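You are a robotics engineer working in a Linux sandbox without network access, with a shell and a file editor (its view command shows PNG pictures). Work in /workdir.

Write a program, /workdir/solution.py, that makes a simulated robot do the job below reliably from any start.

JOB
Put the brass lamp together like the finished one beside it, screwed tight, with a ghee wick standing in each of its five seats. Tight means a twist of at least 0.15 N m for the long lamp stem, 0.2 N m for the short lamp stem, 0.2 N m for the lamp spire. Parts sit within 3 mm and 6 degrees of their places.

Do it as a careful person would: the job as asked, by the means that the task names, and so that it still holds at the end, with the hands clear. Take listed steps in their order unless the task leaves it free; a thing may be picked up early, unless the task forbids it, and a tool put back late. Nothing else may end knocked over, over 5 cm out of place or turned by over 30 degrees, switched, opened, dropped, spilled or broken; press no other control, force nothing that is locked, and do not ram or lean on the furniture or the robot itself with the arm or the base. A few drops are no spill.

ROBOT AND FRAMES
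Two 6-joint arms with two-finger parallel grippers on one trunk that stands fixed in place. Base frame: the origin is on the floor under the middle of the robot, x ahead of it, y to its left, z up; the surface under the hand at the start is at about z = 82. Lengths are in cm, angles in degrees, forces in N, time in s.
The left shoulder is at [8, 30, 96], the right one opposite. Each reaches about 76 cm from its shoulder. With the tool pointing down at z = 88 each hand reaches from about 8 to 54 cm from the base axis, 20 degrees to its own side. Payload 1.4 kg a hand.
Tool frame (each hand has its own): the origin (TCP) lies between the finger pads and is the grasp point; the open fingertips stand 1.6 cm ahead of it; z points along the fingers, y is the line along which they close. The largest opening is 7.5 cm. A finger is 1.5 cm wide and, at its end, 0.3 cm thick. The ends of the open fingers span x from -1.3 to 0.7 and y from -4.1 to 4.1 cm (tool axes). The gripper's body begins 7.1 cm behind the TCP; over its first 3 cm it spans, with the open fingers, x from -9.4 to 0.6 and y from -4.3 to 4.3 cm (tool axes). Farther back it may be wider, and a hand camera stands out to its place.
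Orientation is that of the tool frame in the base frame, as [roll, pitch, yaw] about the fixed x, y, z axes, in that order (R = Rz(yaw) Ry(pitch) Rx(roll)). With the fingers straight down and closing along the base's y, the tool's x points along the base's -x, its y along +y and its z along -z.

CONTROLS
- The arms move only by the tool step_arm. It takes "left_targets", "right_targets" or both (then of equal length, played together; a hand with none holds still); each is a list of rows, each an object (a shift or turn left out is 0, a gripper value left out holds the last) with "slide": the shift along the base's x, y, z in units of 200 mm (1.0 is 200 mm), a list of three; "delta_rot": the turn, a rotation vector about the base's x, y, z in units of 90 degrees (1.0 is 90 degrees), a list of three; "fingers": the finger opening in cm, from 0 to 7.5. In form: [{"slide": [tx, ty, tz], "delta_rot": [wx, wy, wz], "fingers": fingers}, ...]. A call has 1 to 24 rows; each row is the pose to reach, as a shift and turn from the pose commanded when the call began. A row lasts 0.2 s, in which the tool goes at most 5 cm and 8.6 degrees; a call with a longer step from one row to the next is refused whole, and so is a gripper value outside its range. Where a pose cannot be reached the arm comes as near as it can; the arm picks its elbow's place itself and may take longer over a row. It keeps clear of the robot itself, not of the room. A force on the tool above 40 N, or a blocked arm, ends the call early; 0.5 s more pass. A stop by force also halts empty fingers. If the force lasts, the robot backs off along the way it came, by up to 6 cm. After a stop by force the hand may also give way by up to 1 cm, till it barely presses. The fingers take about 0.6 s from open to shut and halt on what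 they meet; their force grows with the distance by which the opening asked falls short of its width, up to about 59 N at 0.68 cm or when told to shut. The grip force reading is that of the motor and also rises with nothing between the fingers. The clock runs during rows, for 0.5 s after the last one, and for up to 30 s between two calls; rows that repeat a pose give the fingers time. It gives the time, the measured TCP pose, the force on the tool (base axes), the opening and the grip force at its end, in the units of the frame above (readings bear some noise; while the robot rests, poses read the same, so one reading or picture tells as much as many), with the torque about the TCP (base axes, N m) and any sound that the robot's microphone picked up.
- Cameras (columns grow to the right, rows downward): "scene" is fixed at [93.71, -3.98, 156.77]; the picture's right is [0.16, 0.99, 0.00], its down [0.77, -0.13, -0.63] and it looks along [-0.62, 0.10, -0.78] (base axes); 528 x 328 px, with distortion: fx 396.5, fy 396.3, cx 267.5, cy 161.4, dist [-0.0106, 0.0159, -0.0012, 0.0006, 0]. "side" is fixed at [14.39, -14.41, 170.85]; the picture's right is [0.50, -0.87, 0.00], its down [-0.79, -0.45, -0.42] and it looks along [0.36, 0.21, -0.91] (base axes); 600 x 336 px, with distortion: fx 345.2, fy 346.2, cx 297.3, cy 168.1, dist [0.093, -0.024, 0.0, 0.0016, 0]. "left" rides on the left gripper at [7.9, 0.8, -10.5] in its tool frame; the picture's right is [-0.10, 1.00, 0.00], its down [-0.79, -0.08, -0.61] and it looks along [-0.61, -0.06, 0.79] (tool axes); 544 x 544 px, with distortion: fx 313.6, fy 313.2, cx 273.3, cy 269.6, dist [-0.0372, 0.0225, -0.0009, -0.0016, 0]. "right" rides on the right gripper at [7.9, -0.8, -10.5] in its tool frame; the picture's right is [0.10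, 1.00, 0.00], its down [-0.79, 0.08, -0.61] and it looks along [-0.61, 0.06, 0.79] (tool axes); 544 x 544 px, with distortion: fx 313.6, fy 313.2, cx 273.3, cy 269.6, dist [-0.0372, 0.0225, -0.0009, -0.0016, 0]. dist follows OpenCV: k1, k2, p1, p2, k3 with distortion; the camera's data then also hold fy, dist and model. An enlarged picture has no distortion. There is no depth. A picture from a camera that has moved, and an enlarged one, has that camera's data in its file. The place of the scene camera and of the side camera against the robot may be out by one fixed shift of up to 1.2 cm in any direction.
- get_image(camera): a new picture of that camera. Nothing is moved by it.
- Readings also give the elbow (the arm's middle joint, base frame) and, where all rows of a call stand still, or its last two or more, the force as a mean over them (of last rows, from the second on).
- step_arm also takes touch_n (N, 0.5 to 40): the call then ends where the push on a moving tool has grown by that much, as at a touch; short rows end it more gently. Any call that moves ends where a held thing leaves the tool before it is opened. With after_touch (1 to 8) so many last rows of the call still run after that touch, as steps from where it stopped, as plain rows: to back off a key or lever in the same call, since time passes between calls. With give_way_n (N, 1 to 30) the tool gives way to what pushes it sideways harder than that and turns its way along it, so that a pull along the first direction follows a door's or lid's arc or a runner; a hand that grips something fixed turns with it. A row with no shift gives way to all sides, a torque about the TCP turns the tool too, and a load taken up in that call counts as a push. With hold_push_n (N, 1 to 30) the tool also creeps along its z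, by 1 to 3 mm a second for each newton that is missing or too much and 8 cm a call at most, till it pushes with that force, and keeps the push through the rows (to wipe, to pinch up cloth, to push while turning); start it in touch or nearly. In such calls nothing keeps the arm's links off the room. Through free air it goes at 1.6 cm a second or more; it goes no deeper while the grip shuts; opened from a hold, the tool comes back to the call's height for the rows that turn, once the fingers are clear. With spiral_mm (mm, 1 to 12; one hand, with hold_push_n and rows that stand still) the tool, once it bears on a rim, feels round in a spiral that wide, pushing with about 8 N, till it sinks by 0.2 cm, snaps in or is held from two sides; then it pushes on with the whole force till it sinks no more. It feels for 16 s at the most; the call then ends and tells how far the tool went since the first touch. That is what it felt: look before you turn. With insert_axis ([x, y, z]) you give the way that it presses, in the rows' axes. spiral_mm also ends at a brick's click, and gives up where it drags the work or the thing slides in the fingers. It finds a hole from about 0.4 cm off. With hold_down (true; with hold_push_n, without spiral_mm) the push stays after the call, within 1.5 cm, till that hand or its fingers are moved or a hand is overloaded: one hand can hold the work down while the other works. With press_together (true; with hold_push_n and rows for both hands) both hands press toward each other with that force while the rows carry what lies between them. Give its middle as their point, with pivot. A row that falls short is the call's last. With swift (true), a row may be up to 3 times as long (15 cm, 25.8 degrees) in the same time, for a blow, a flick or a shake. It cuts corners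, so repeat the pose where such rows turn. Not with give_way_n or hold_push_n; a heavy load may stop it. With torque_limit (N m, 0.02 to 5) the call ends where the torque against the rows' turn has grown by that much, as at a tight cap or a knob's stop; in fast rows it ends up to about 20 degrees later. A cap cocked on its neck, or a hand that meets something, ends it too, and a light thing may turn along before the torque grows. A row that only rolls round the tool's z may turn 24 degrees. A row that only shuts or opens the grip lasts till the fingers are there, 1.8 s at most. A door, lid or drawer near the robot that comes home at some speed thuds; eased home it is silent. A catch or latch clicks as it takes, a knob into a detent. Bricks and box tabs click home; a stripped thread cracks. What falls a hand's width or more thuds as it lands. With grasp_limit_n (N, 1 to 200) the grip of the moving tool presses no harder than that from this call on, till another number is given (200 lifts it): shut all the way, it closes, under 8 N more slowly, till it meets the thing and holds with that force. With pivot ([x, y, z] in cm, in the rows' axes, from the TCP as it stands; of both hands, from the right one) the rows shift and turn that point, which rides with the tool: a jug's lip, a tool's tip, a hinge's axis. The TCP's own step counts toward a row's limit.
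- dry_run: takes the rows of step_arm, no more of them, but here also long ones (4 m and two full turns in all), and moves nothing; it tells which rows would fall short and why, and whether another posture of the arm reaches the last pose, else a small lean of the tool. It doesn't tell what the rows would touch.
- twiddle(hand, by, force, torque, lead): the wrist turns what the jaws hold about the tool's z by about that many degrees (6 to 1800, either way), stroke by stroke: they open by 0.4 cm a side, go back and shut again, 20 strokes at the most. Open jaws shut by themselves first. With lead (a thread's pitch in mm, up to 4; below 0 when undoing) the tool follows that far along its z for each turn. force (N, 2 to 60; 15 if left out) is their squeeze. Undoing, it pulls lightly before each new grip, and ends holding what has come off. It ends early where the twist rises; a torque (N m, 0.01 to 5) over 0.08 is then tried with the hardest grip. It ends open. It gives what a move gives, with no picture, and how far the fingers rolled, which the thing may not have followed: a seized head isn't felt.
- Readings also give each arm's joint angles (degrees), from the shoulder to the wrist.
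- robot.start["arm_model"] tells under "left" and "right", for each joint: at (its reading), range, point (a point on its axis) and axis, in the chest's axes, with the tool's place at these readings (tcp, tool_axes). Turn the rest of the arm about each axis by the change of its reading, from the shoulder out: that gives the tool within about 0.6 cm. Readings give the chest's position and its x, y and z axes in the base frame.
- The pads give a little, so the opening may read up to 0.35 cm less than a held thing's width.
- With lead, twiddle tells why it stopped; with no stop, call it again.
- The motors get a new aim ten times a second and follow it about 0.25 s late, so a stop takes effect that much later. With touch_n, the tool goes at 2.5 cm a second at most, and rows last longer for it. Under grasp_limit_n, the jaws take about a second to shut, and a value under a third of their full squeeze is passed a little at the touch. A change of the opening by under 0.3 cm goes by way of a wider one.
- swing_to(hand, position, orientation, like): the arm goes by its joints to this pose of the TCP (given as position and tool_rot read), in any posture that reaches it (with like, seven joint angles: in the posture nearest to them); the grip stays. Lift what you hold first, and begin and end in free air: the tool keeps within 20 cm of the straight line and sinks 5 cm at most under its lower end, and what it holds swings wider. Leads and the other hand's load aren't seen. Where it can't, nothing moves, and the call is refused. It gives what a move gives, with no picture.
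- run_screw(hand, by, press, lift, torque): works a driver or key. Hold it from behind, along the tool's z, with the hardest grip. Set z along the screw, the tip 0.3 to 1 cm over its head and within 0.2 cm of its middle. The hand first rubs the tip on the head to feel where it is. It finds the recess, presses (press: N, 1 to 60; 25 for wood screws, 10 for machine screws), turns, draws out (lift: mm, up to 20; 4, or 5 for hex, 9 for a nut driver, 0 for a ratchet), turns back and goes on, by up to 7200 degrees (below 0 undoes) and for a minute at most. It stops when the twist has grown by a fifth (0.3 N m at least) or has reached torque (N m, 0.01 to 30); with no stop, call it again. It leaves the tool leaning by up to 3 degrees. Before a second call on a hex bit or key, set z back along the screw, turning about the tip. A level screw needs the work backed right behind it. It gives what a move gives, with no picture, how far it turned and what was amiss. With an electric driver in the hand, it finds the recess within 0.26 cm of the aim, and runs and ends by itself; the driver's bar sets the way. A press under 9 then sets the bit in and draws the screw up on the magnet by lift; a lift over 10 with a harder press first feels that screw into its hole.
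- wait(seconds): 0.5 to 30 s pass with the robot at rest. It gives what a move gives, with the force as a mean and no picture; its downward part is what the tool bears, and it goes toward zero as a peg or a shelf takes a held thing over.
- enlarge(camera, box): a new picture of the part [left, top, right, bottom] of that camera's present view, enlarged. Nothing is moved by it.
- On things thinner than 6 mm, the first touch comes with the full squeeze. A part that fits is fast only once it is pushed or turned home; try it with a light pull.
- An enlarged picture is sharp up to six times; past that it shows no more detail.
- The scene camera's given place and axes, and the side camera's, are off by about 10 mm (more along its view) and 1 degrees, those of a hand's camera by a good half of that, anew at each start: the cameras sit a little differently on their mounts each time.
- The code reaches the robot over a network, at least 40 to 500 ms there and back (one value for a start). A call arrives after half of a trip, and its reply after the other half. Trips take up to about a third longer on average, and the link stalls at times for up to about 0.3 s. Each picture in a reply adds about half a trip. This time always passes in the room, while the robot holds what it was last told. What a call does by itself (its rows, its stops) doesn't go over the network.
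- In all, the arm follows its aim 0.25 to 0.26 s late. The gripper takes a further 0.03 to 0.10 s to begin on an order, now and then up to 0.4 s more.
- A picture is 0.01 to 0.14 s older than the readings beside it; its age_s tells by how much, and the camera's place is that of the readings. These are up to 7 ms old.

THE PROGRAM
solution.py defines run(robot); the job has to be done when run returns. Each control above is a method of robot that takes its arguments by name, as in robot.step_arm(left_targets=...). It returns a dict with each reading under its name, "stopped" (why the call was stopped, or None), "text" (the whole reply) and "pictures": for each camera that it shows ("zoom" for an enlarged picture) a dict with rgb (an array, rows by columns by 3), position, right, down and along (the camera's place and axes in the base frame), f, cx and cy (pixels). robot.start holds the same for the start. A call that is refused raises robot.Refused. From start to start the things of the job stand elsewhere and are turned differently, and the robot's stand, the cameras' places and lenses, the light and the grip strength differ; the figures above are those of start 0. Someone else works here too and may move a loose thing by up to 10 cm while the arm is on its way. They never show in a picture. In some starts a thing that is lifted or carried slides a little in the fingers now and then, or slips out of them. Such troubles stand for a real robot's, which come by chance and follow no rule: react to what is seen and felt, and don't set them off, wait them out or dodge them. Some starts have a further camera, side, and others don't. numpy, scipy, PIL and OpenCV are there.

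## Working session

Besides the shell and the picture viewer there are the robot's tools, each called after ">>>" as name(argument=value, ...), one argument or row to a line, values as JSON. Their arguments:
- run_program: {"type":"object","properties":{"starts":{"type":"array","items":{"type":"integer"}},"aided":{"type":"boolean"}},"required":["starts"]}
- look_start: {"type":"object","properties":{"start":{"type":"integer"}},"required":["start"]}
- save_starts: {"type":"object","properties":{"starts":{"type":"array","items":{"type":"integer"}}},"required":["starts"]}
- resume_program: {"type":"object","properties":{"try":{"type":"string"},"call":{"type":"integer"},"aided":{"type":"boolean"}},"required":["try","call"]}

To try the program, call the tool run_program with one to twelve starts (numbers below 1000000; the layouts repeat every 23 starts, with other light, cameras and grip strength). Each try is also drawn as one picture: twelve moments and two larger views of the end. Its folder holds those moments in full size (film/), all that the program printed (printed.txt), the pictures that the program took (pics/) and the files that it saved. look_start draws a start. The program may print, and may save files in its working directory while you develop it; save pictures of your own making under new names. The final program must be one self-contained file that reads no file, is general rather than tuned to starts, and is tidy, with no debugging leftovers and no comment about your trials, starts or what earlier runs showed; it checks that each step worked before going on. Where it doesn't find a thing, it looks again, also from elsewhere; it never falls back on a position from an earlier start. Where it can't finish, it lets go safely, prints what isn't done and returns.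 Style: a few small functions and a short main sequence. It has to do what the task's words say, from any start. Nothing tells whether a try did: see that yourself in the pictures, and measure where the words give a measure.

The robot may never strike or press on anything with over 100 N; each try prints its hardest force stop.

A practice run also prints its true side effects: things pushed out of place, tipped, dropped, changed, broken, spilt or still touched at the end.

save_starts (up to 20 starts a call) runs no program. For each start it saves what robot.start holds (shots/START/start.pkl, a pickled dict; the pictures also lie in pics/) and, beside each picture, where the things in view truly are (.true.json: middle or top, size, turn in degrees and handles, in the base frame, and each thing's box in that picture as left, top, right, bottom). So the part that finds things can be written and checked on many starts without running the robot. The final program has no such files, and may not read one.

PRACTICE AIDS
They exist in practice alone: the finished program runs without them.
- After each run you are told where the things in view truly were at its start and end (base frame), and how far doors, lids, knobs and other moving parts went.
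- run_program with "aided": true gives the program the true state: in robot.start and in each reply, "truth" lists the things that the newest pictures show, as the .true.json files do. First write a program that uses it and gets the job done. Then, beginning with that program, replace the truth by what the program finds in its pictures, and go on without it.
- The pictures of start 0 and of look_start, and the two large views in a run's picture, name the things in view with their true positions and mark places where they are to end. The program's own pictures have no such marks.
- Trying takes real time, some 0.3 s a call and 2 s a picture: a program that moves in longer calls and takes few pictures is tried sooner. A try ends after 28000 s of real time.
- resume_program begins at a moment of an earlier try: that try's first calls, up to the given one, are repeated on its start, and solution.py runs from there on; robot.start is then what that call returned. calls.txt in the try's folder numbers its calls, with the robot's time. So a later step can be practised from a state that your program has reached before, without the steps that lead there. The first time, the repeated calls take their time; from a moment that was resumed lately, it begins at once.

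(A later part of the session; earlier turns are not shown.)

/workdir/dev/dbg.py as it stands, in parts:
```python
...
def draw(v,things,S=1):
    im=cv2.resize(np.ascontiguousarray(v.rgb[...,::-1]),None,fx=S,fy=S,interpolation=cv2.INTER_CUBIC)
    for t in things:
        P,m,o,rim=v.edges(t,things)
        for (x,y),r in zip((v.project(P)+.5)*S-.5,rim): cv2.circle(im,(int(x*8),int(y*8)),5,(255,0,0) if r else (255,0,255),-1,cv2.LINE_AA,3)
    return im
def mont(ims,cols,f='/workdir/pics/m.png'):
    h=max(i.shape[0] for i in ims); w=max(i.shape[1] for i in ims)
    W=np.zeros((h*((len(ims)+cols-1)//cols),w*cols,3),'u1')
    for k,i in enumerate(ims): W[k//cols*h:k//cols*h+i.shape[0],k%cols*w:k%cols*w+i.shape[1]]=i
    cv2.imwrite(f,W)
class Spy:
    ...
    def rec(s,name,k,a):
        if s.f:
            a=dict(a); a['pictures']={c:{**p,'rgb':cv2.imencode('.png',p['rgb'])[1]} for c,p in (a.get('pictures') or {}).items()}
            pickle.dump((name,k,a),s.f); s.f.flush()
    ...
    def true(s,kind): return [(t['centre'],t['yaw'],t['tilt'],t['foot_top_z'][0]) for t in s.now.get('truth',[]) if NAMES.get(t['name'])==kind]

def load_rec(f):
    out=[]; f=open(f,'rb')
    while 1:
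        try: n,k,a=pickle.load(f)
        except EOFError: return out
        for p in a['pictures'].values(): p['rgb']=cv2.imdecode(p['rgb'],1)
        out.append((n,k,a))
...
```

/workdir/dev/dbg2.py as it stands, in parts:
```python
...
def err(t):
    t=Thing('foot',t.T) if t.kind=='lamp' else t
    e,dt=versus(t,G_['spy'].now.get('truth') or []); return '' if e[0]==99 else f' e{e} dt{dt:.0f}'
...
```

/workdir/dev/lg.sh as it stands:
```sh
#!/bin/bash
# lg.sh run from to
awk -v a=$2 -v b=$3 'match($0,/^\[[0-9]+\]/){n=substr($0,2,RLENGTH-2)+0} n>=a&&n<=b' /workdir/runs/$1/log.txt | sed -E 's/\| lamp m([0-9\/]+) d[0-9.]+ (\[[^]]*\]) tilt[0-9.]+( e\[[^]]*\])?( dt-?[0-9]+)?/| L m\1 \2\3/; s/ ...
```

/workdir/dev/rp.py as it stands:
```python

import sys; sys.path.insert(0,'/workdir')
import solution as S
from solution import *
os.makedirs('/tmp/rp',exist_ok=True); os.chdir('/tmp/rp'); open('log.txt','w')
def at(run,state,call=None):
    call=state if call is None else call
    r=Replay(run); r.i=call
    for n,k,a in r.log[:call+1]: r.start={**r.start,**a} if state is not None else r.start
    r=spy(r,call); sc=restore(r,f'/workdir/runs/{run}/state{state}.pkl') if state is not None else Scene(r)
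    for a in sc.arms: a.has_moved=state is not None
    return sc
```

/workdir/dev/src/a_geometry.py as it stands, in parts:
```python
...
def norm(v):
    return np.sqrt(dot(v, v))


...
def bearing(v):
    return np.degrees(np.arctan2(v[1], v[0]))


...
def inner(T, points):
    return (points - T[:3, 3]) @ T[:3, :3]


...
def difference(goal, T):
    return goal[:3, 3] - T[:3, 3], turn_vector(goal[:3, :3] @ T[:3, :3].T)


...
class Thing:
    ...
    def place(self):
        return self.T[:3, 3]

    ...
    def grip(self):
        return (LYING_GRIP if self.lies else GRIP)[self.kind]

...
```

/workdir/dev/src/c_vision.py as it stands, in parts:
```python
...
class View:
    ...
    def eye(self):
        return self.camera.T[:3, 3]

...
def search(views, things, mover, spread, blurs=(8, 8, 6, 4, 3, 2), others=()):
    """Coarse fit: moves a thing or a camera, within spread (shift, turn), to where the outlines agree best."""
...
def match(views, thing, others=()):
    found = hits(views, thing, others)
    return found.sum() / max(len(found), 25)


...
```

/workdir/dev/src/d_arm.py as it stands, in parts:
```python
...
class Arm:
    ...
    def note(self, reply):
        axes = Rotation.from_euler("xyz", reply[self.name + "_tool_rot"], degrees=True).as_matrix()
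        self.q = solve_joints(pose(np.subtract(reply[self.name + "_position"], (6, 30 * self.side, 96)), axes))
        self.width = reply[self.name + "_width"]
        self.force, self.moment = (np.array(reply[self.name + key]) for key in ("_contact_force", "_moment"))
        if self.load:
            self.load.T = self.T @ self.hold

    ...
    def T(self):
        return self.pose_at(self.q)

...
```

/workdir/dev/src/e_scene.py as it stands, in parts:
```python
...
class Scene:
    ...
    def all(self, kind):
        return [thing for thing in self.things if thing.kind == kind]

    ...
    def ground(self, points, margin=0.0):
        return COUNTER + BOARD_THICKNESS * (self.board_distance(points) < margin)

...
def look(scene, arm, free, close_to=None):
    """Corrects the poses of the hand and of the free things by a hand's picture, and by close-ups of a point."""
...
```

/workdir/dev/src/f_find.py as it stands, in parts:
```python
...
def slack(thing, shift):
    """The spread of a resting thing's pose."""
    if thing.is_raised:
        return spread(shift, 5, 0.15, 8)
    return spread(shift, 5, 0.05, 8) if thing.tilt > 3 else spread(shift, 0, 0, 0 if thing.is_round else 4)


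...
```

View /workdir/pics/m.png

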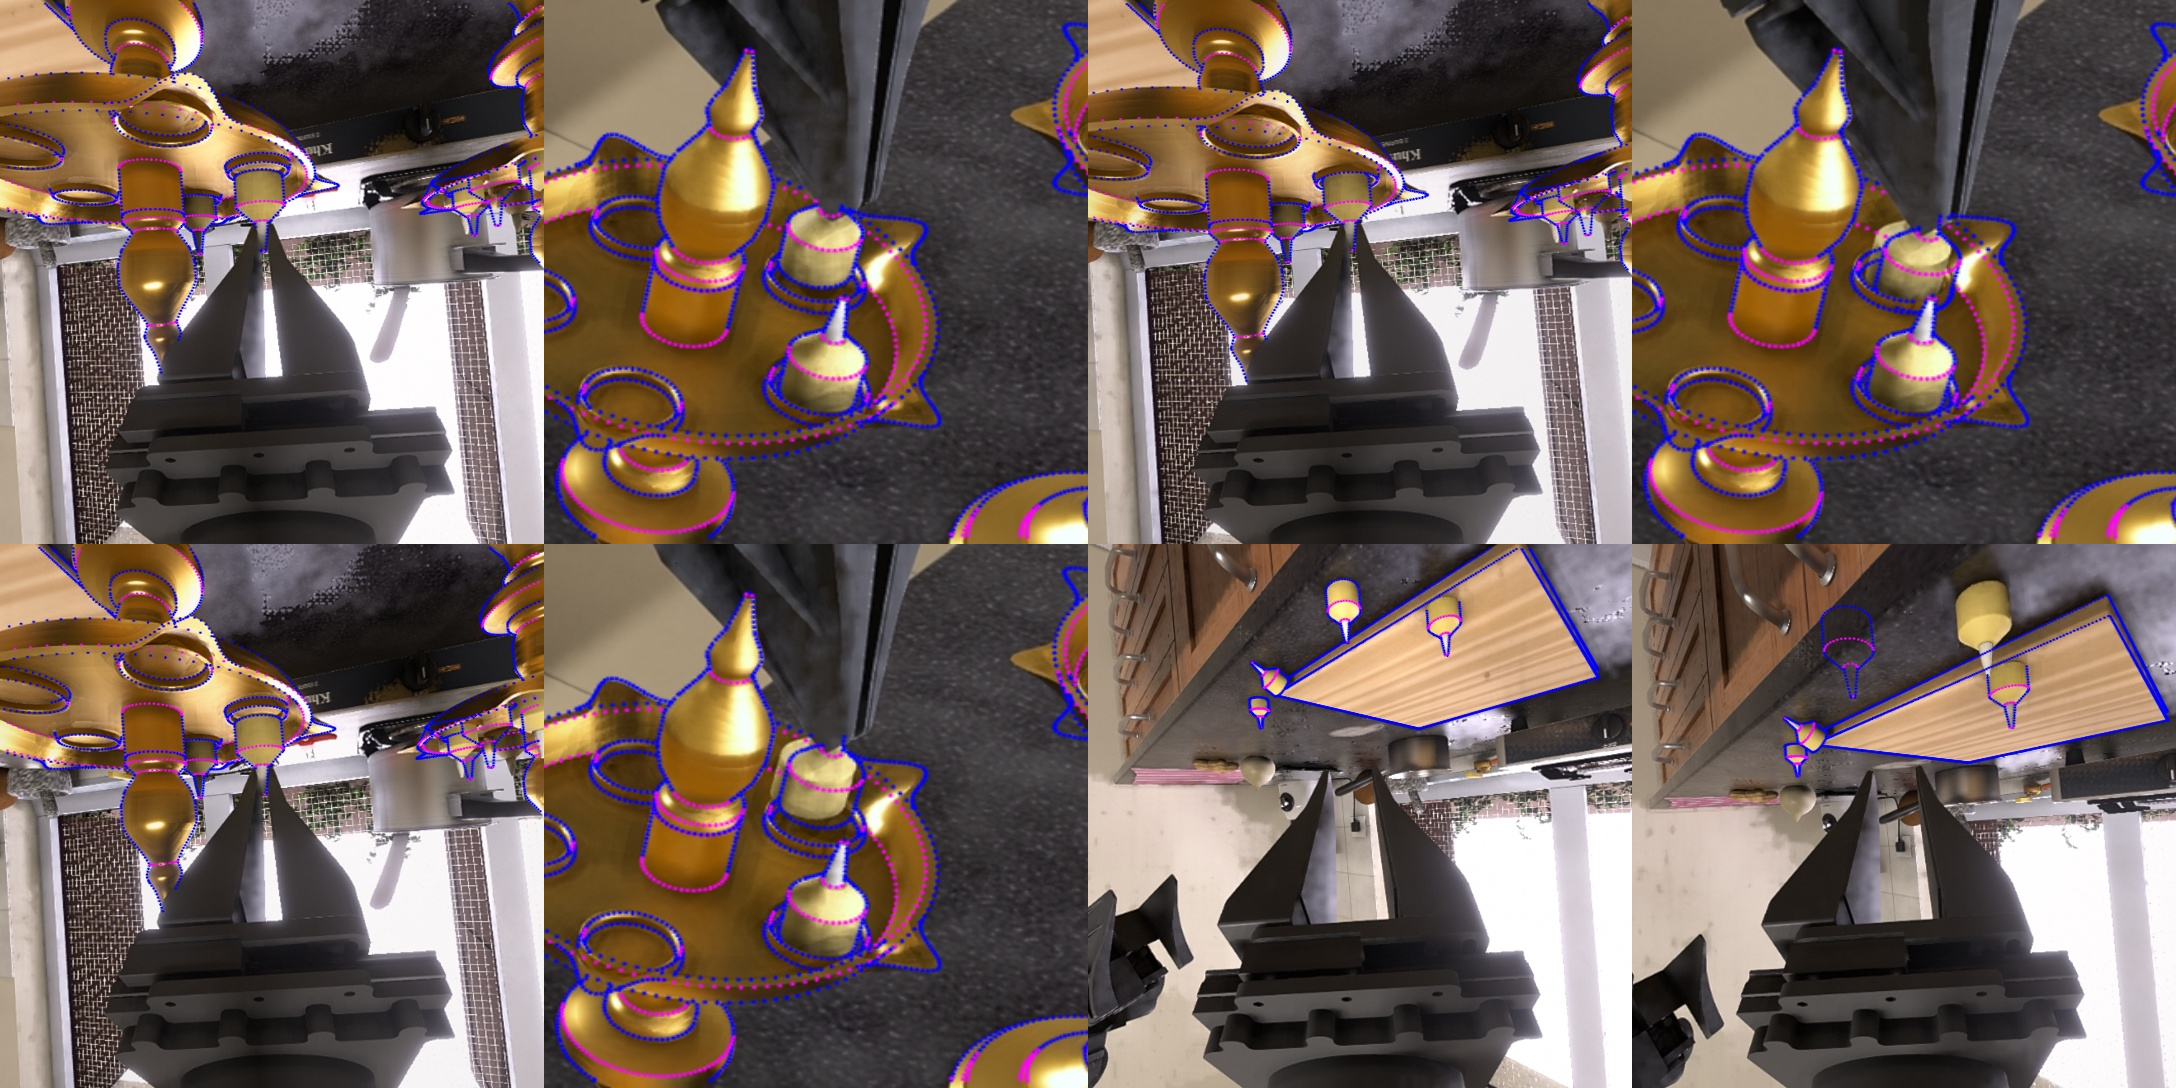

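```bash
cd /workdir/dev; ./lg.sh 019_start53 640 940 170 | grep -v "^\[[0-9]*\] l| wick m[0-9]* d" | tail -75; grep -h "grip w0" ../runs/01[89]*/log.txt | cut -c1-60; sed -n 920,930p ../runs/019_start53/calls.txt; cat ../runs/019_start53/printed.txt | tail -5
```

```text
[741] -> stroke 0.38 spire [([56.7, 15.4, 104.6], -38.0, 0, 101.1)] | foot [([56.7, 15.4, 84.2], -52.0, 0, 82.0)]
[743] l| L m79 [56.91 16.61 82. ] e[0.21 1.21 0. ] | spire m84 d0.07 [ 56.92 16.56 101.23] tilt0.4 e[0.24 1.17 0.13] dt0
[745] -> grip w2.91 f59.3 at[-0.14 -0. 0.2 ]
[748] -> stroke 0.46 spire [([55.7, 15.4, 104.6], -73.0, 0, 101.1)] | foot [([55.7, 15.4, 84.2], -85.0, 0, 82.0)]
[750] find_yaw 72
[753] look l tip 0.32 0.2
[753] -> find_yaw -36 dish [([55.1, 15.4, 99.8], -90.0, 0, 98.5)]
[756] l| L m77/64/60 [56.13 16.42 82. ] e[0.43 1.02 0. ] | spire m80/87/81 d0.19 [ 56.08 16.4 101.22] tilt0.2 e[0.37 1.01 0.12] dt0
[756] STATE wick t1366 cpu385 real2364
[756] set_wick 
[756] STATE move t1366 cpu385 real2364
[756] carry_out wick left take[ 1.55 -30.02 48. 48. ] leave[ 1.03 -47.34 48. 48. ] to [54.67 20.8 99.22] tilt0
[768] -> grip w0.29 f42.2 at[ 0.09 -0.04 0.9 ]
[769] -> pick_up w0.36 F[ 0.5 -0.2 -4.3] short[ 0. 0.15 -0.92 0.19 -0.17 0.04] sag[-0. -0. -0. -0. -0. -0.] [40.68 10.83 84.17] e[0.76 0.74 0.02] dt-0
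[769] STATE fit t1398 cpu390 real2393
[769] fit_on [-3.74 2.72 17.22] 0.30
[773] l| wick m73/26/40 d0.17 [ 54.4 20.74 101.17] tilt0.8 e[0.52 0.76 0.02] dt-0 | L m74/68/70 [56.17 16.4 82. ] e[0.47 1. 0. ] hold[ 0.05 -0.01 0.79]
[779] l| wick m78/20/34 d0.27 [ 54.65 21.04 100. ] tilt0.5 e[0.55 0.83 0.05] dt-0 | L m73/68/70 [56.16 16.39 82. ] e[0.46 0.99 0. ] hold[ 0.05 -0.01 0.72]
[788] l| wick m79/62/77 d0.20 [54.59 20.97 99.88] tilt2.0 e[0.34 1. 0.13] dt2 | L m70/68/70 [56.16 16.39 82. ] e[0.46 0.99 0. ] hold[ 0.22 -0.01 0.46]
[796] l| wick m81/60/86 d0.07 [54.64 20.77 99.98] tilt1.8 e[0.38 0.93 0.13] dt-0 | L m72/68/71 [56.17 16.4 82. ] e[0.47 1. 0. ] hold[ 0.17 -0. 0.51]
[800] l| wick m80/75/57 d0.12 [54.73 20.71 99.34] tilt1.9 e[0.38 0.98 0.09] dt-1 | L m71/69/69 [56.17 16.4 82. ] e[0.47 1. 0. ] hold[ 0.2 -0.01 0.49]
[806] l| L m64/69/70 [56.17 16.41 82. ] e[0.47 1.01 0. ]
[806] STATE wick t1452 cpu421 real2515
[806] set_wick 
[806] turn_lamp 
[808] l| spire m77 d0.03 [ 56.18 16.38 101.19] tilt0.2 e[0.47 0.99 0.09] dt0
[810] l| spire m82 d0.03 [ 56.15 16.4 101.19] tilt0.1 e[0.46 1. 0.09] dt0
[812] l| spire m79 d0.01 [ 56.14 16.39 101.18] tilt0.6 e[0.48 0.99 0.08] dt1
[816] l| L m71 [56.17 16.42 82. ] e[0.47 1.02 0. ] | spire m80 d0.10 [ 56.07 16.34 101.23] tilt0.4 e[0.39 0.94 0.13] dt0
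[817] -> grip w2.92 f59.2 at[ 0.19 -0.02 0.06]
[820] -> stroke 0.28 spire [([55.6, 15.6, 104.6], -173.0, 0, 101.1)] | foot [([55.6, 15.6, 84.2], 175.0, 0, 82.0)]
[822] find_yaw -141
[825] look l tip 0.50 0.3
[825] -> find_yaw -135 dish [([55.8, 16.2, 99.8], 170.0, 0, 98.5)]
[825] turn_lamp 
[827] l| spire m73 d0.05 [ 55.96 16.44 101.17] tilt0.2 e[0.35 0.84 0.07] dt0
[829] l| spire m77 d0.03 [ 55.99 16.43 101.19] tilt0.4 e[0.37 0.84 0.09] dt0
[831] l| spire m78 d0.03 [ 56. 16.45 101.17] tilt0.2 e[0.4 0.84 0.07] dt0
[837] l| L m77 [56.03 16.38 82. ] e[0.43 0.78 0. ] | spire m77 d0.01 [ 55.99 16.45 101.16] tilt0.1 e[0.4 0.85 0.06] dt0
[839] -> grip w2.92 f58.5 at[ 0.08 -0. 0.24]
[842] -> stroke 0.38 spire [([55.4, 15.2, 104.6], 174.0, 0, 101.1)] | foot [([55.4, 15.2, 84.2], 163.0, 0, 82.0)]
[844] find_yaw -158
[847] look l tip 0.42 0.4
[847] -> find_yaw -148 dish [([55.6, 15.7, 99.8], 158.0, 0, 98.5)]
[847] STATE move t1517 cpu439 real2617
[847] carry_out wick left take[ 1.57 -57.67 44. 44. ] leave[ 0.61 -11.42 44. 44. ] to [57.33 20.2 99.22] tilt0
[857] -> grip w0.32 f43.2 at[-0.02 0.1 0.84]
[858] -> pick_up w0.39 F[ 2.1 -3.7 -2.8] short[-0.01 -1.25 -0.87 0.42 -0.07 0.02] sag[-0. -0. -0. -0. -0. -0.] [ 39.96 -22.51 83.71] e[0.76 0.39 0.16] dt-1
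[858] STATE fit t1538 cpu440 real2640
[858] fit_on [-3.74 -2.72 17.22] 0.30
[862] l| wick m91/81/94 d0.66 [ 56.74 19.99 101.54] tilt0.5 e[ 0.33 0.9 -0.01] dt1 | L m78/71/75 [55.78 16.01 82. ] e[0.38 0.81 0. ] hold[ 0.11 -0.01 0.34]
[869] l| wick m78/79/86 d0.12 [57.44 20.32 99.85] tilt0.5 e[0.43 0.93 0.1 ] dt-0 | L m76/72/74 [55.82 16.05 82. ] e[0.42 0.85 0. ] hold[ 0.18 -0.01 0.31]
[873] l| wick m73/78/68 d0.20 [57.54 20.35 99.29] tilt0.4 e[0.45 0.95 0.04] dt-1 | L m74/72/73 [55.83 16.07 82. ] e[0.43 0.87 0. ] hold[ 0.16 -0.02 0.3 ]
[879] l| L m69/72/73 [55.82 16.08 82. ] e[0.42 0.88 0. ]
[879] STATE wick t1572 cpu463 real2721
[879] set_wick 
[879] STATE move t1572 cpu463 real2722
[879] carry_out wick left take[ 1.54 -53.8 52. 52. ] leave[ 1.24 -32.01 52. 52. ] to [52.29 19.05 99.22] tilt0
[888] -> grip w0.37 f8.1 at[-0.09 0.03 0.91]
[889] -> pick_up w0.37 F[ 1.1 -1.4 -2.3] short[ 0.03 -0.68 -0.79 0.25 -0.23 -0.08] sag[-0. -0. -0. -0. -0. -0.] [ 39.58 -14.76 85.16] e[0.68 0.45 0.11] dt-1
[889] STATE fit t1594 cpu465 real2736
[889] fit_on [ 1.43 -4.39 17.22] 0.30
[893] l| wick m91/55/32 d0.35 [ 51.86 18.98 101.64] tilt1.1 e[0.53 0.79 0.08] dt0 | L m76/73/73 [55.82 16.08 82. ] e[0.42 0.88 0. ] hold[-0.07 -0.06 0.55]
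[900] l| wick m86/84/67 d0.20 [52.07 19.11 99.98] tilt0.9 e[0.38 0.98 0.13] dt-0 | L m73/73/74 [55.82 16.08 82. ] e[0.42 0.88 0. ] hold[ 0.01 -0.07 0.43]
[905] l| wick m88/80/85 d0.03 [ 52.21 19.04 100.13] tilt0.7 e[0.42 0.92 0.08] dt-0 | L m73/73/72 [55.82 16.09 82. ] e[0.42 0.89 0. ] hold[-0.01 -0.08 0.49]
[909] l| wick m84/44/81 d0.11 [52.45 19.05 99.32] tilt0.7 e[0.37 0.94 0.07] dt-0 | L m70/73/73 [55.83 16.08 82. ] e[0.43 0.88 0. ] hold[-0. -0.05 0.43]
[915] l| L m72/74/74 [55.84 16.09 82. ] e[0.44 0.89 0. ]
[915] STATE wick t1634 cpu488 real2802
[915] set_wick 
[915] STATE move t1634 cpu488 real2802
[915] carry_out wick left take[ 1.52 -42.27 56. 56. ] leave[ 1.1 24.63 56. 56. ] to [51.92 13.63 99.22] tilt0
[926] TROUBLE the fingers did not close on the wick ['attempt', 'assemble', 'set_wick', 'bring', 'carry_out', 'pick_up', 'grip']
[926] free_hand left
[927] TROUBLE the left arm was stopped: stopped in row 1 (left hand): the held thing left the tool; the commanded pose is now the measured one ['attempt', 'free_hand', 'l
[927] END t1655 cpu490 real2819
[616]   -> grip w0.31 f55.6 at[ 0.22 -0.14  0.83]
[666]   -> grip w0.44 f3.6 at[-0.03 -0.03  0.82]
[709]   -> grip w0.3 f56.0 at[ 0.09 -0.04  0.83]
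[773]   -> grip w0.39 f9.1 at[-0.06  0.03  0.79]
[662]   -> grip w0.42 f7.5 at[ 0.09 -0.03  0.68]
[724]   -> grip w0.32 f52.6 at[ 0.21 -0.12  0.8 ]
[756]   -> grip w0.41 f6.5 at[-0.09 -0.03  0.81]
[785]   -> grip w0.34 f52.4 at[-0.03 -0.31  0.81]
[816]   -> grip w0.41 f9.2 at[-0.01 -0.09  0.72]
[768]   -> grip w0.29 f42.2 at[ 0.09 -0.04  0.9 ]
[857]   -> grip w0.32 f43.2 at[-0.02  0.1   0.84]
[888]   -> grip w0.37 f8.1 at[-0.09  0.03  0.91]
[582]   -> grip w0.37 f54.3 at[-0.06 -0.08  0.88]
[631]   -> grip w0.34 f47.0 at[-0.06  0.01  0.84]
920 1646.7 s step_arm
921 1647.0 s get_image
922 1648.8 s step_arm
923 1649.8 s step_arm
924 1650.7 s step_arm
925 1651.7 s step_arm
926 1653.4 s step_arm
927 1655.1 s step_arm
926 Trouble: the fingers did not close on the wick
[927] STOPPED stopped in row 1 (left hand): the held thing left the tool; the commanded pose is now the measured one
927 Trouble: the left arm was stopped: stopped in row 1 (left hand): the held thing left the tool; the commanded pose is now the measured one
```

```bash
cd /workdir/dev; cat > /tmp/m.py <<'E'
import sys; sys.path.insert(0,'/workdir/dev')
from rp import *
L=load_rec('/workdir/runs/019_start53/rec.pkl')
for i in [*range(766,772),*range(855,862),*range(922,928)]:
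    n,k,a=L[i]
    print(i,n,{x:(y if x!='left_targets' else (len(y),y[0].get('fingers'))) for x,y in k.items()},a.get('left_width'),a.get('left_grasp_force'),a.get('left_position'),[(t['centre'],t['tilt']) for t in a.get('truth') or [] if t['name']=='ghee wick' and t['centre'][2]<95] if i>920 else '')
print(L[927][2]['text'])
E
python3 /tmp/m.py; ./lg.sh 019_start53 915 926; ls ../runs/019_start53/film; grep -h "grip w0" ../runs/01[4-7]*/log.txt | cut -c1-60
```

```text
766 step_arm {'left_targets': (1, None)} 2.0 0.1 [39.6, 9.76, 86.28] 
767 step_arm {'left_targets': (1, None)} 2.0 0.0 [39.61, 9.93, 86.2] 
768 step_arm {'left_targets': (1, 0.22), 'grasp_limit_n': 6} 0.29 42.2 [39.61, 9.94, 86.19] 
769 step_arm {'left_targets': (3, None)} 0.36 9.4 [39.64, 9.95, 88.37] 
770 step_arm {'left_targets': (10, None)} 0.36 9.8 [53.63, 20.33, 105.46] 
771 get_image {'camera': 'left'} None None None 
855 step_arm {'left_targets': (1, None)} 1.99 0.1 [38.93, -23.38, 86.82] 
856 step_arm {'left_targets': (1, None)} 1.99 0.1 [38.9, -23.42, 86.78] 
857 step_arm {'left_targets': (1, 0.22), 'grasp_limit_n': 6} 0.32 43.2 [38.85, -23.38, 86.63] 
858 step_arm {'left_targets': (4, None)} 0.39 9.3 [38.86, -23.34, 88.34] 
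859 step_arm {'left_targets': (18, None)} 0.39 9.3 [56.41, 19.33, 105.39] 
860 get_image {'camera': 'left'} None None None 
861 enlarge {'camera': 'scene', 'box': [325, 99, 462, 183]} None None None 
922 step_arm {'left_targets': (1, None)} 1.9 0.0 [39.63, -1.42, 87.04] [([40.0, -1.0, 84.5], 0), ([39.1, -7.0, 84.5], 0)]
923 step_arm {'left_targets': (1, None)} 1.9 0.0 [39.69, -1.34, 87.03] [([40.0, -1.0, 84.5], 0), ([39.1, -7.0, 84.5], 0)]
924 step_arm {'left_targets': (1, None)} 1.9 0.0 [39.92, -1.49, 87.31] [([40.0, -1.0, 84.5], 0), ([39.1, -7.0, 84.5], 0)]
925 step_arm {'left_targets': (1, None)} 1.9 0.1 [39.93, -1.43, 87.2] [([40.0, -1.0, 84.5], 0), ([39.1, -7.0, 84.5], 0)]
926 step_arm {'left_targets': (1, 0.22), 'grasp_limit_n': 6} 0.22 59.3 [39.85, -1.45, 87.12] [([40.0, -1.0, 84.6], 1), ([39.1, -7.0, 84.5], 0)]
927 step_arm {'left_targets': (1, None)} 0.32 7.5 [39.88, -1.41, 87.14] [([40.0, -1.0, 84.6], 1), ([39.1, -7.0, 84.5], 0)]
time: 1655.1
left_position: [39.88, -1.41, 87.14]
left_tool_rot: [-175.4, 58.0, 140.2]
left_contact_force: [-0.5, -0.1, 0.7]
left_moment: [-0.01, -0.03, 0.02]
left_width: 0.32
left_grasp_force: 7.5
left_joint angles: [41.7, 17.7, 0.0, 130.2, -26.0, 86.9, 1.0]
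left_elbow: [13.3, 23.12, 121.23]
right_position: [25.84, -26.25, 103.81]
right_tool_rot: [171.3, 53.1, -130.4]
right_contact_force: [0.0, 0.3, 0.4]
right_moment: [0.0, -0.01, 0.02]
right_width: 7.44
right_grasp_force: 0.0
right_joint angles: [-21.4, -27.1, 0.0, 119.5, 76.8, 37.2, -70.0]
right_elbow: [-3.27, -26.09, 119.61]
left joints allow a turn about the tool's z of: [120.0, -120.0]
chest position: [0.0, 0.0, 95.99]
chest axes: [[1.0, 0.0, 0.0], [0.0, 1.0, 0.0], [0.0, 0.0, 1.0]]
stopped in row 1 (left hand): the held thing left the tool; the commanded pose is now the measured one
[915] l| L m72/74/74 [55.84 16.09 82. ] e[0.44 0.89 0. ]
[915] STATE wick t1634 cpu488 real2802
[915] set_wick 
[915] STATE move t1634 cpu488 real2802
[915] carry_out wick left take[ 1.52 -42.27 56. 56. ] leave[ 1.1 24.63 56. 56. ] to [51.92 13.63 99.22] tilt0
[917] l| wick m80 d0.11 [40.47 -0.3 82.9 ] tilt0.0 e[0.47 0.7 0.05] dt0
[919] l| wick m88 d0.43 [40.81 -0.57 82.9 ] tilt0.0 e[0.81 0.43 0.05] dt0
[921] l| wick m79 d0.33 [41.05 -0.8 82.9 ] tilt0.0 e[1.05 0.2 0.05] dt0
[926] TROUBLE the fingers did not close on the wick ['attempt', 'assemble', 'set_wick', 'bring', 'carry_out', 'pick_up', 'grip']
[926] free_hand left
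00_0s.png
01_47s.png
02_129s.png
03_184s.png
04_266s.png
05_375s.png
06_582s.png
07_806s.png
08_991s.png
09_1160s.png
10_1433s.png
11_1655s.png
```

View /workdir/runs/019_start53/look0921.jpg

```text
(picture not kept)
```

```bash
cd /workdir/dev; cat > rl.py <<'E'
# replay only the looks that follow a saved state
from rp import *
import re
def looks(run,state,n=99):
    """yields (scene, arm, has close-ups) before each recorded look"""
    sc=at(run,state); sp=sc.robot; r=sp.r
    while n and r.i+1<len(r.log):
        name,k,a=r.log[r.i+1]
        if name=='step_arm':
            r.i+=1; sp.now.update(a)
            for arm in sc.arms:
                if arm.name+'_targets' in k:
                    if arm.load and k[arm.name+'_targets'][0].get('fingers',0)>0.3: return
                    arm.note(a)
        elif name=='get_image':
            sp.n=r.i; n-=1; i=r.i
            yield sc,sc.left if k['camera']=='left' else sc.right
            r.i=max(r.i,i+1)
        else: r.i+=1
def states(run,tag):
    L=open(f'/workdir/runs/{run}/log.txt').read().split('\n')
    return [(int(l[1:l.index(']')]),L[i+1]) for i,l in enumerate(L) if 'STATE '+tag in l]
E
cat > /tmp/m.py <<'E'
import sys; sys.path.insert(0,'/workdir/dev')
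from rl import *
ims=[]
for sc,arm in looks('019_start53',915,3):
    w=min(sc.all('wick'),key=lambda t:norm(t.place[:2]-[40.5,-.3]))
    v=S.look(sc,arm,{w:slack(w,.3)})[0]
    ims.append(draw(v,sc.things+[sc.board],3)[:800,200:])
    print(difference(arm.tip,np.eye(4)), sc.board.T[:3,3], err(sc.board), bearing(sc.board.T[:,0]), sc.robot.true('board'))
mont(ims[::2],1); print(open('log.txt').read())
E
python3 /tmp/m.py
```

```text
(array([0.22, 0.02, 0.11]), array([0.16, 0.29, 0.13])) [52.01 -5.21 82.  ]  e[0.51 0.79 0.05] dt0 0.3136936369613982 [([51.5, -6.0, 82.4], -90.0, 0, 82.0)]
(array([ 0.02, -0.12,  0.21]), array([-0.04,  0.62,  0.08])) [52.01 -5.21 82.  ]  e[0.51 0.79 0.05] dt0 0.3136936369613982 [([51.5, -6.0, 82.4], -90.0, 0, 82.0)]
(array([ 0.11, -0.08,  0.08]), array([0.14, 0.78, 0.06])) [52.01 -5.21 82.  ]  e[0.51 0.79 0.05] dt0 0.3136936369613982 [([51.5, -6.0, 82.4], -90.0, 0, 82.0)]
[917]  look l tip 0.24 0.4 | wick m80 d0.11 [40.47 -0.3  82.9 ] tilt0.0 e[0.47 0.7  0.05] dt0
[919]  look l tip 0.24 0.6 | wick m88 d0.43 [40.81 -0.57 82.9 ] tilt0.0 e[0.81 0.43 0.05] dt0
[921]  look l tip 0.15 0.8 | wick m79 d0.33 [41.05 -0.8  82.9 ] tilt0.0 e[1.05 0.2  0.05] dt0
```

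View /workdir/pics/m.png

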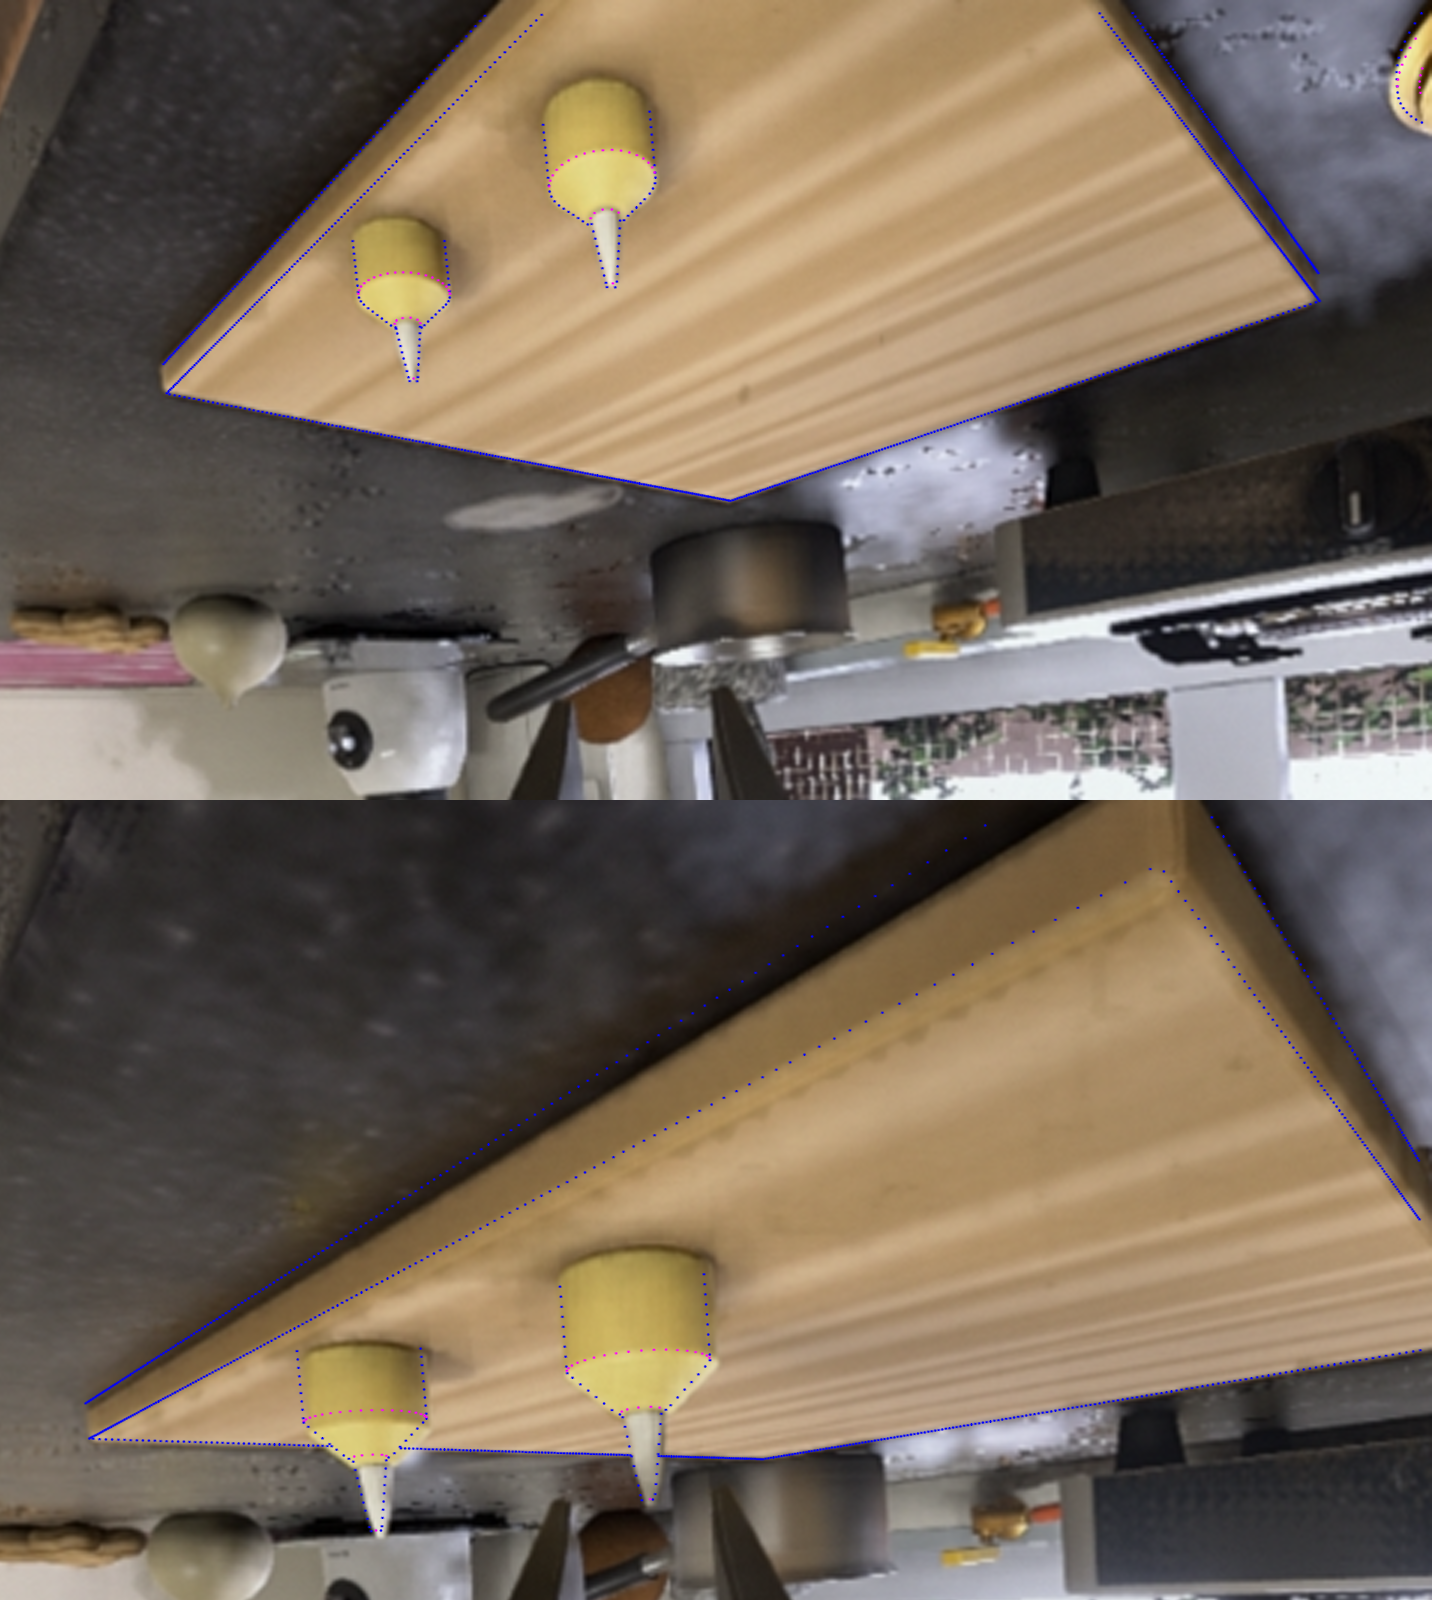

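```bash
cd /workdir/dev; cp -r src src_old3; cat > t15.py <<'E'
# pick-up accuracy: predicted hold against the hold found later from three views
import sys; sys.path.insert(0,'/workdir/dev')
from rl import *
import glob
R=collections.defaultdict(list)
for d in sorted(glob.glob('/workdir/runs/01[789]_*'))[int(sys.argv[1])::2]:
    run=d.split('/')[-1]; txt=open(d+'/log.txt').read().split('\n')
    if len(txt)<40: continue
    log=load_rec(d+'/rec.pkl'); S.load_rec=lambda f:log
    for n,l in states(run,'move'):
        kind=re.search(r'carry_out (.*) (left|right) take',l)[1]
        later=[x for x in txt if x.startswith('[') and int(x[1:x.index(']')])>n]
        hs=[x for x in later if 'hold[' in x][:2]; lk=[x for x in later if ' look ' in x]
        if len(hs)<2 or '/' not in hs[0] or int(hs[1][1:hs[1].index(']')])>n+40: continue
        h=np.mean([np.array(re.search(r'hold\[(.*?)\]',x)[1].split(),float) for x in hs],0)
        p0=np.array(re.search(r' d[0-9.]+ \[(.*?)\]',lk[0])[1].split(),float)
        try:
          for sc,arm in looks(run,n,3):
            t=min(sc.all(kind),key=lambda t:norm(t.place-p0))
            S.look(sc,arm,{t:S.slack(t,.3)+ (S.NEAR if hasattr(S,'NEAR') else 0)})
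        except Exception as e: print(run,n,kind,repr(e)); continue
        r=sc.robot.r; i=r.i
        while 'grasp_limit_n' not in log[i][1]: i+=1
        arm.note(log[i][2]); e=inner(arm.T,t.at(t.grip.height))-h
        print(run,n,kind,e,'tip%.2f'%norm(arm.tip[:3,3]),'z%.2f'%(t.place[2]-sc.ground(t.place)),flush=True)
E
cat > t15.sh <<'E'
export OMP_NUM_THREADS=1
python3 t15.py 0 > /tmp/a0 & python3 t15.py 1 > /tmp/a1; wait; cat /tmp/a0 /tmp/a1 | sort > /tmp/t15_$1
python3 - <<F
import re,numpy as np,collections
R=collections.defaultdict(list)
for l in open('/tmp/t15_$1'):
    m=re.match(r'\S+ \d+ (.*) \[(.*)\]',l)
    if m: R[m[1]].append(np.array(m[2].split(),float))
    else: print(l.strip())
for k,v in R.items(): v=np.array(v); print(k,len(v),'mean',v.mean(0).round(2),'sd',v.std(0).round(2),'max',abs(v).max(0).round(2))
F
E
time bash t15.sh old
```

```text
collar 9 mean [ 0.07 -0.07  0.13] sd [0.08 0.07 0.09] max [0.19 0.2  0.32]
long stem 9 mean [0.12 0.01 0.08] sd [0.1  0.06 0.07] max [0.26 0.11 0.17]
short stem 4 mean [ 0.03 -0.05  0.14] sd [0.07 0.06 0.14] max [0.12 0.14 0.31]
dish 4 mean [ 0.08 -0.06  0.04] sd [0.05 0.05 0.03] max [0.14 0.11 0.07]
spire 4 mean [ 0.06 -0.01  0.08] sd [0.04 0.07 0.04] max [0.11 0.1  0.14]
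wick 14 mean [-0.   -0.04  0.21] sd [0.09 0.11 0.19] max [0.17 0.31 0.58]
real	1m6.721s
user	1m32.253s
sys	0m1.756s
```

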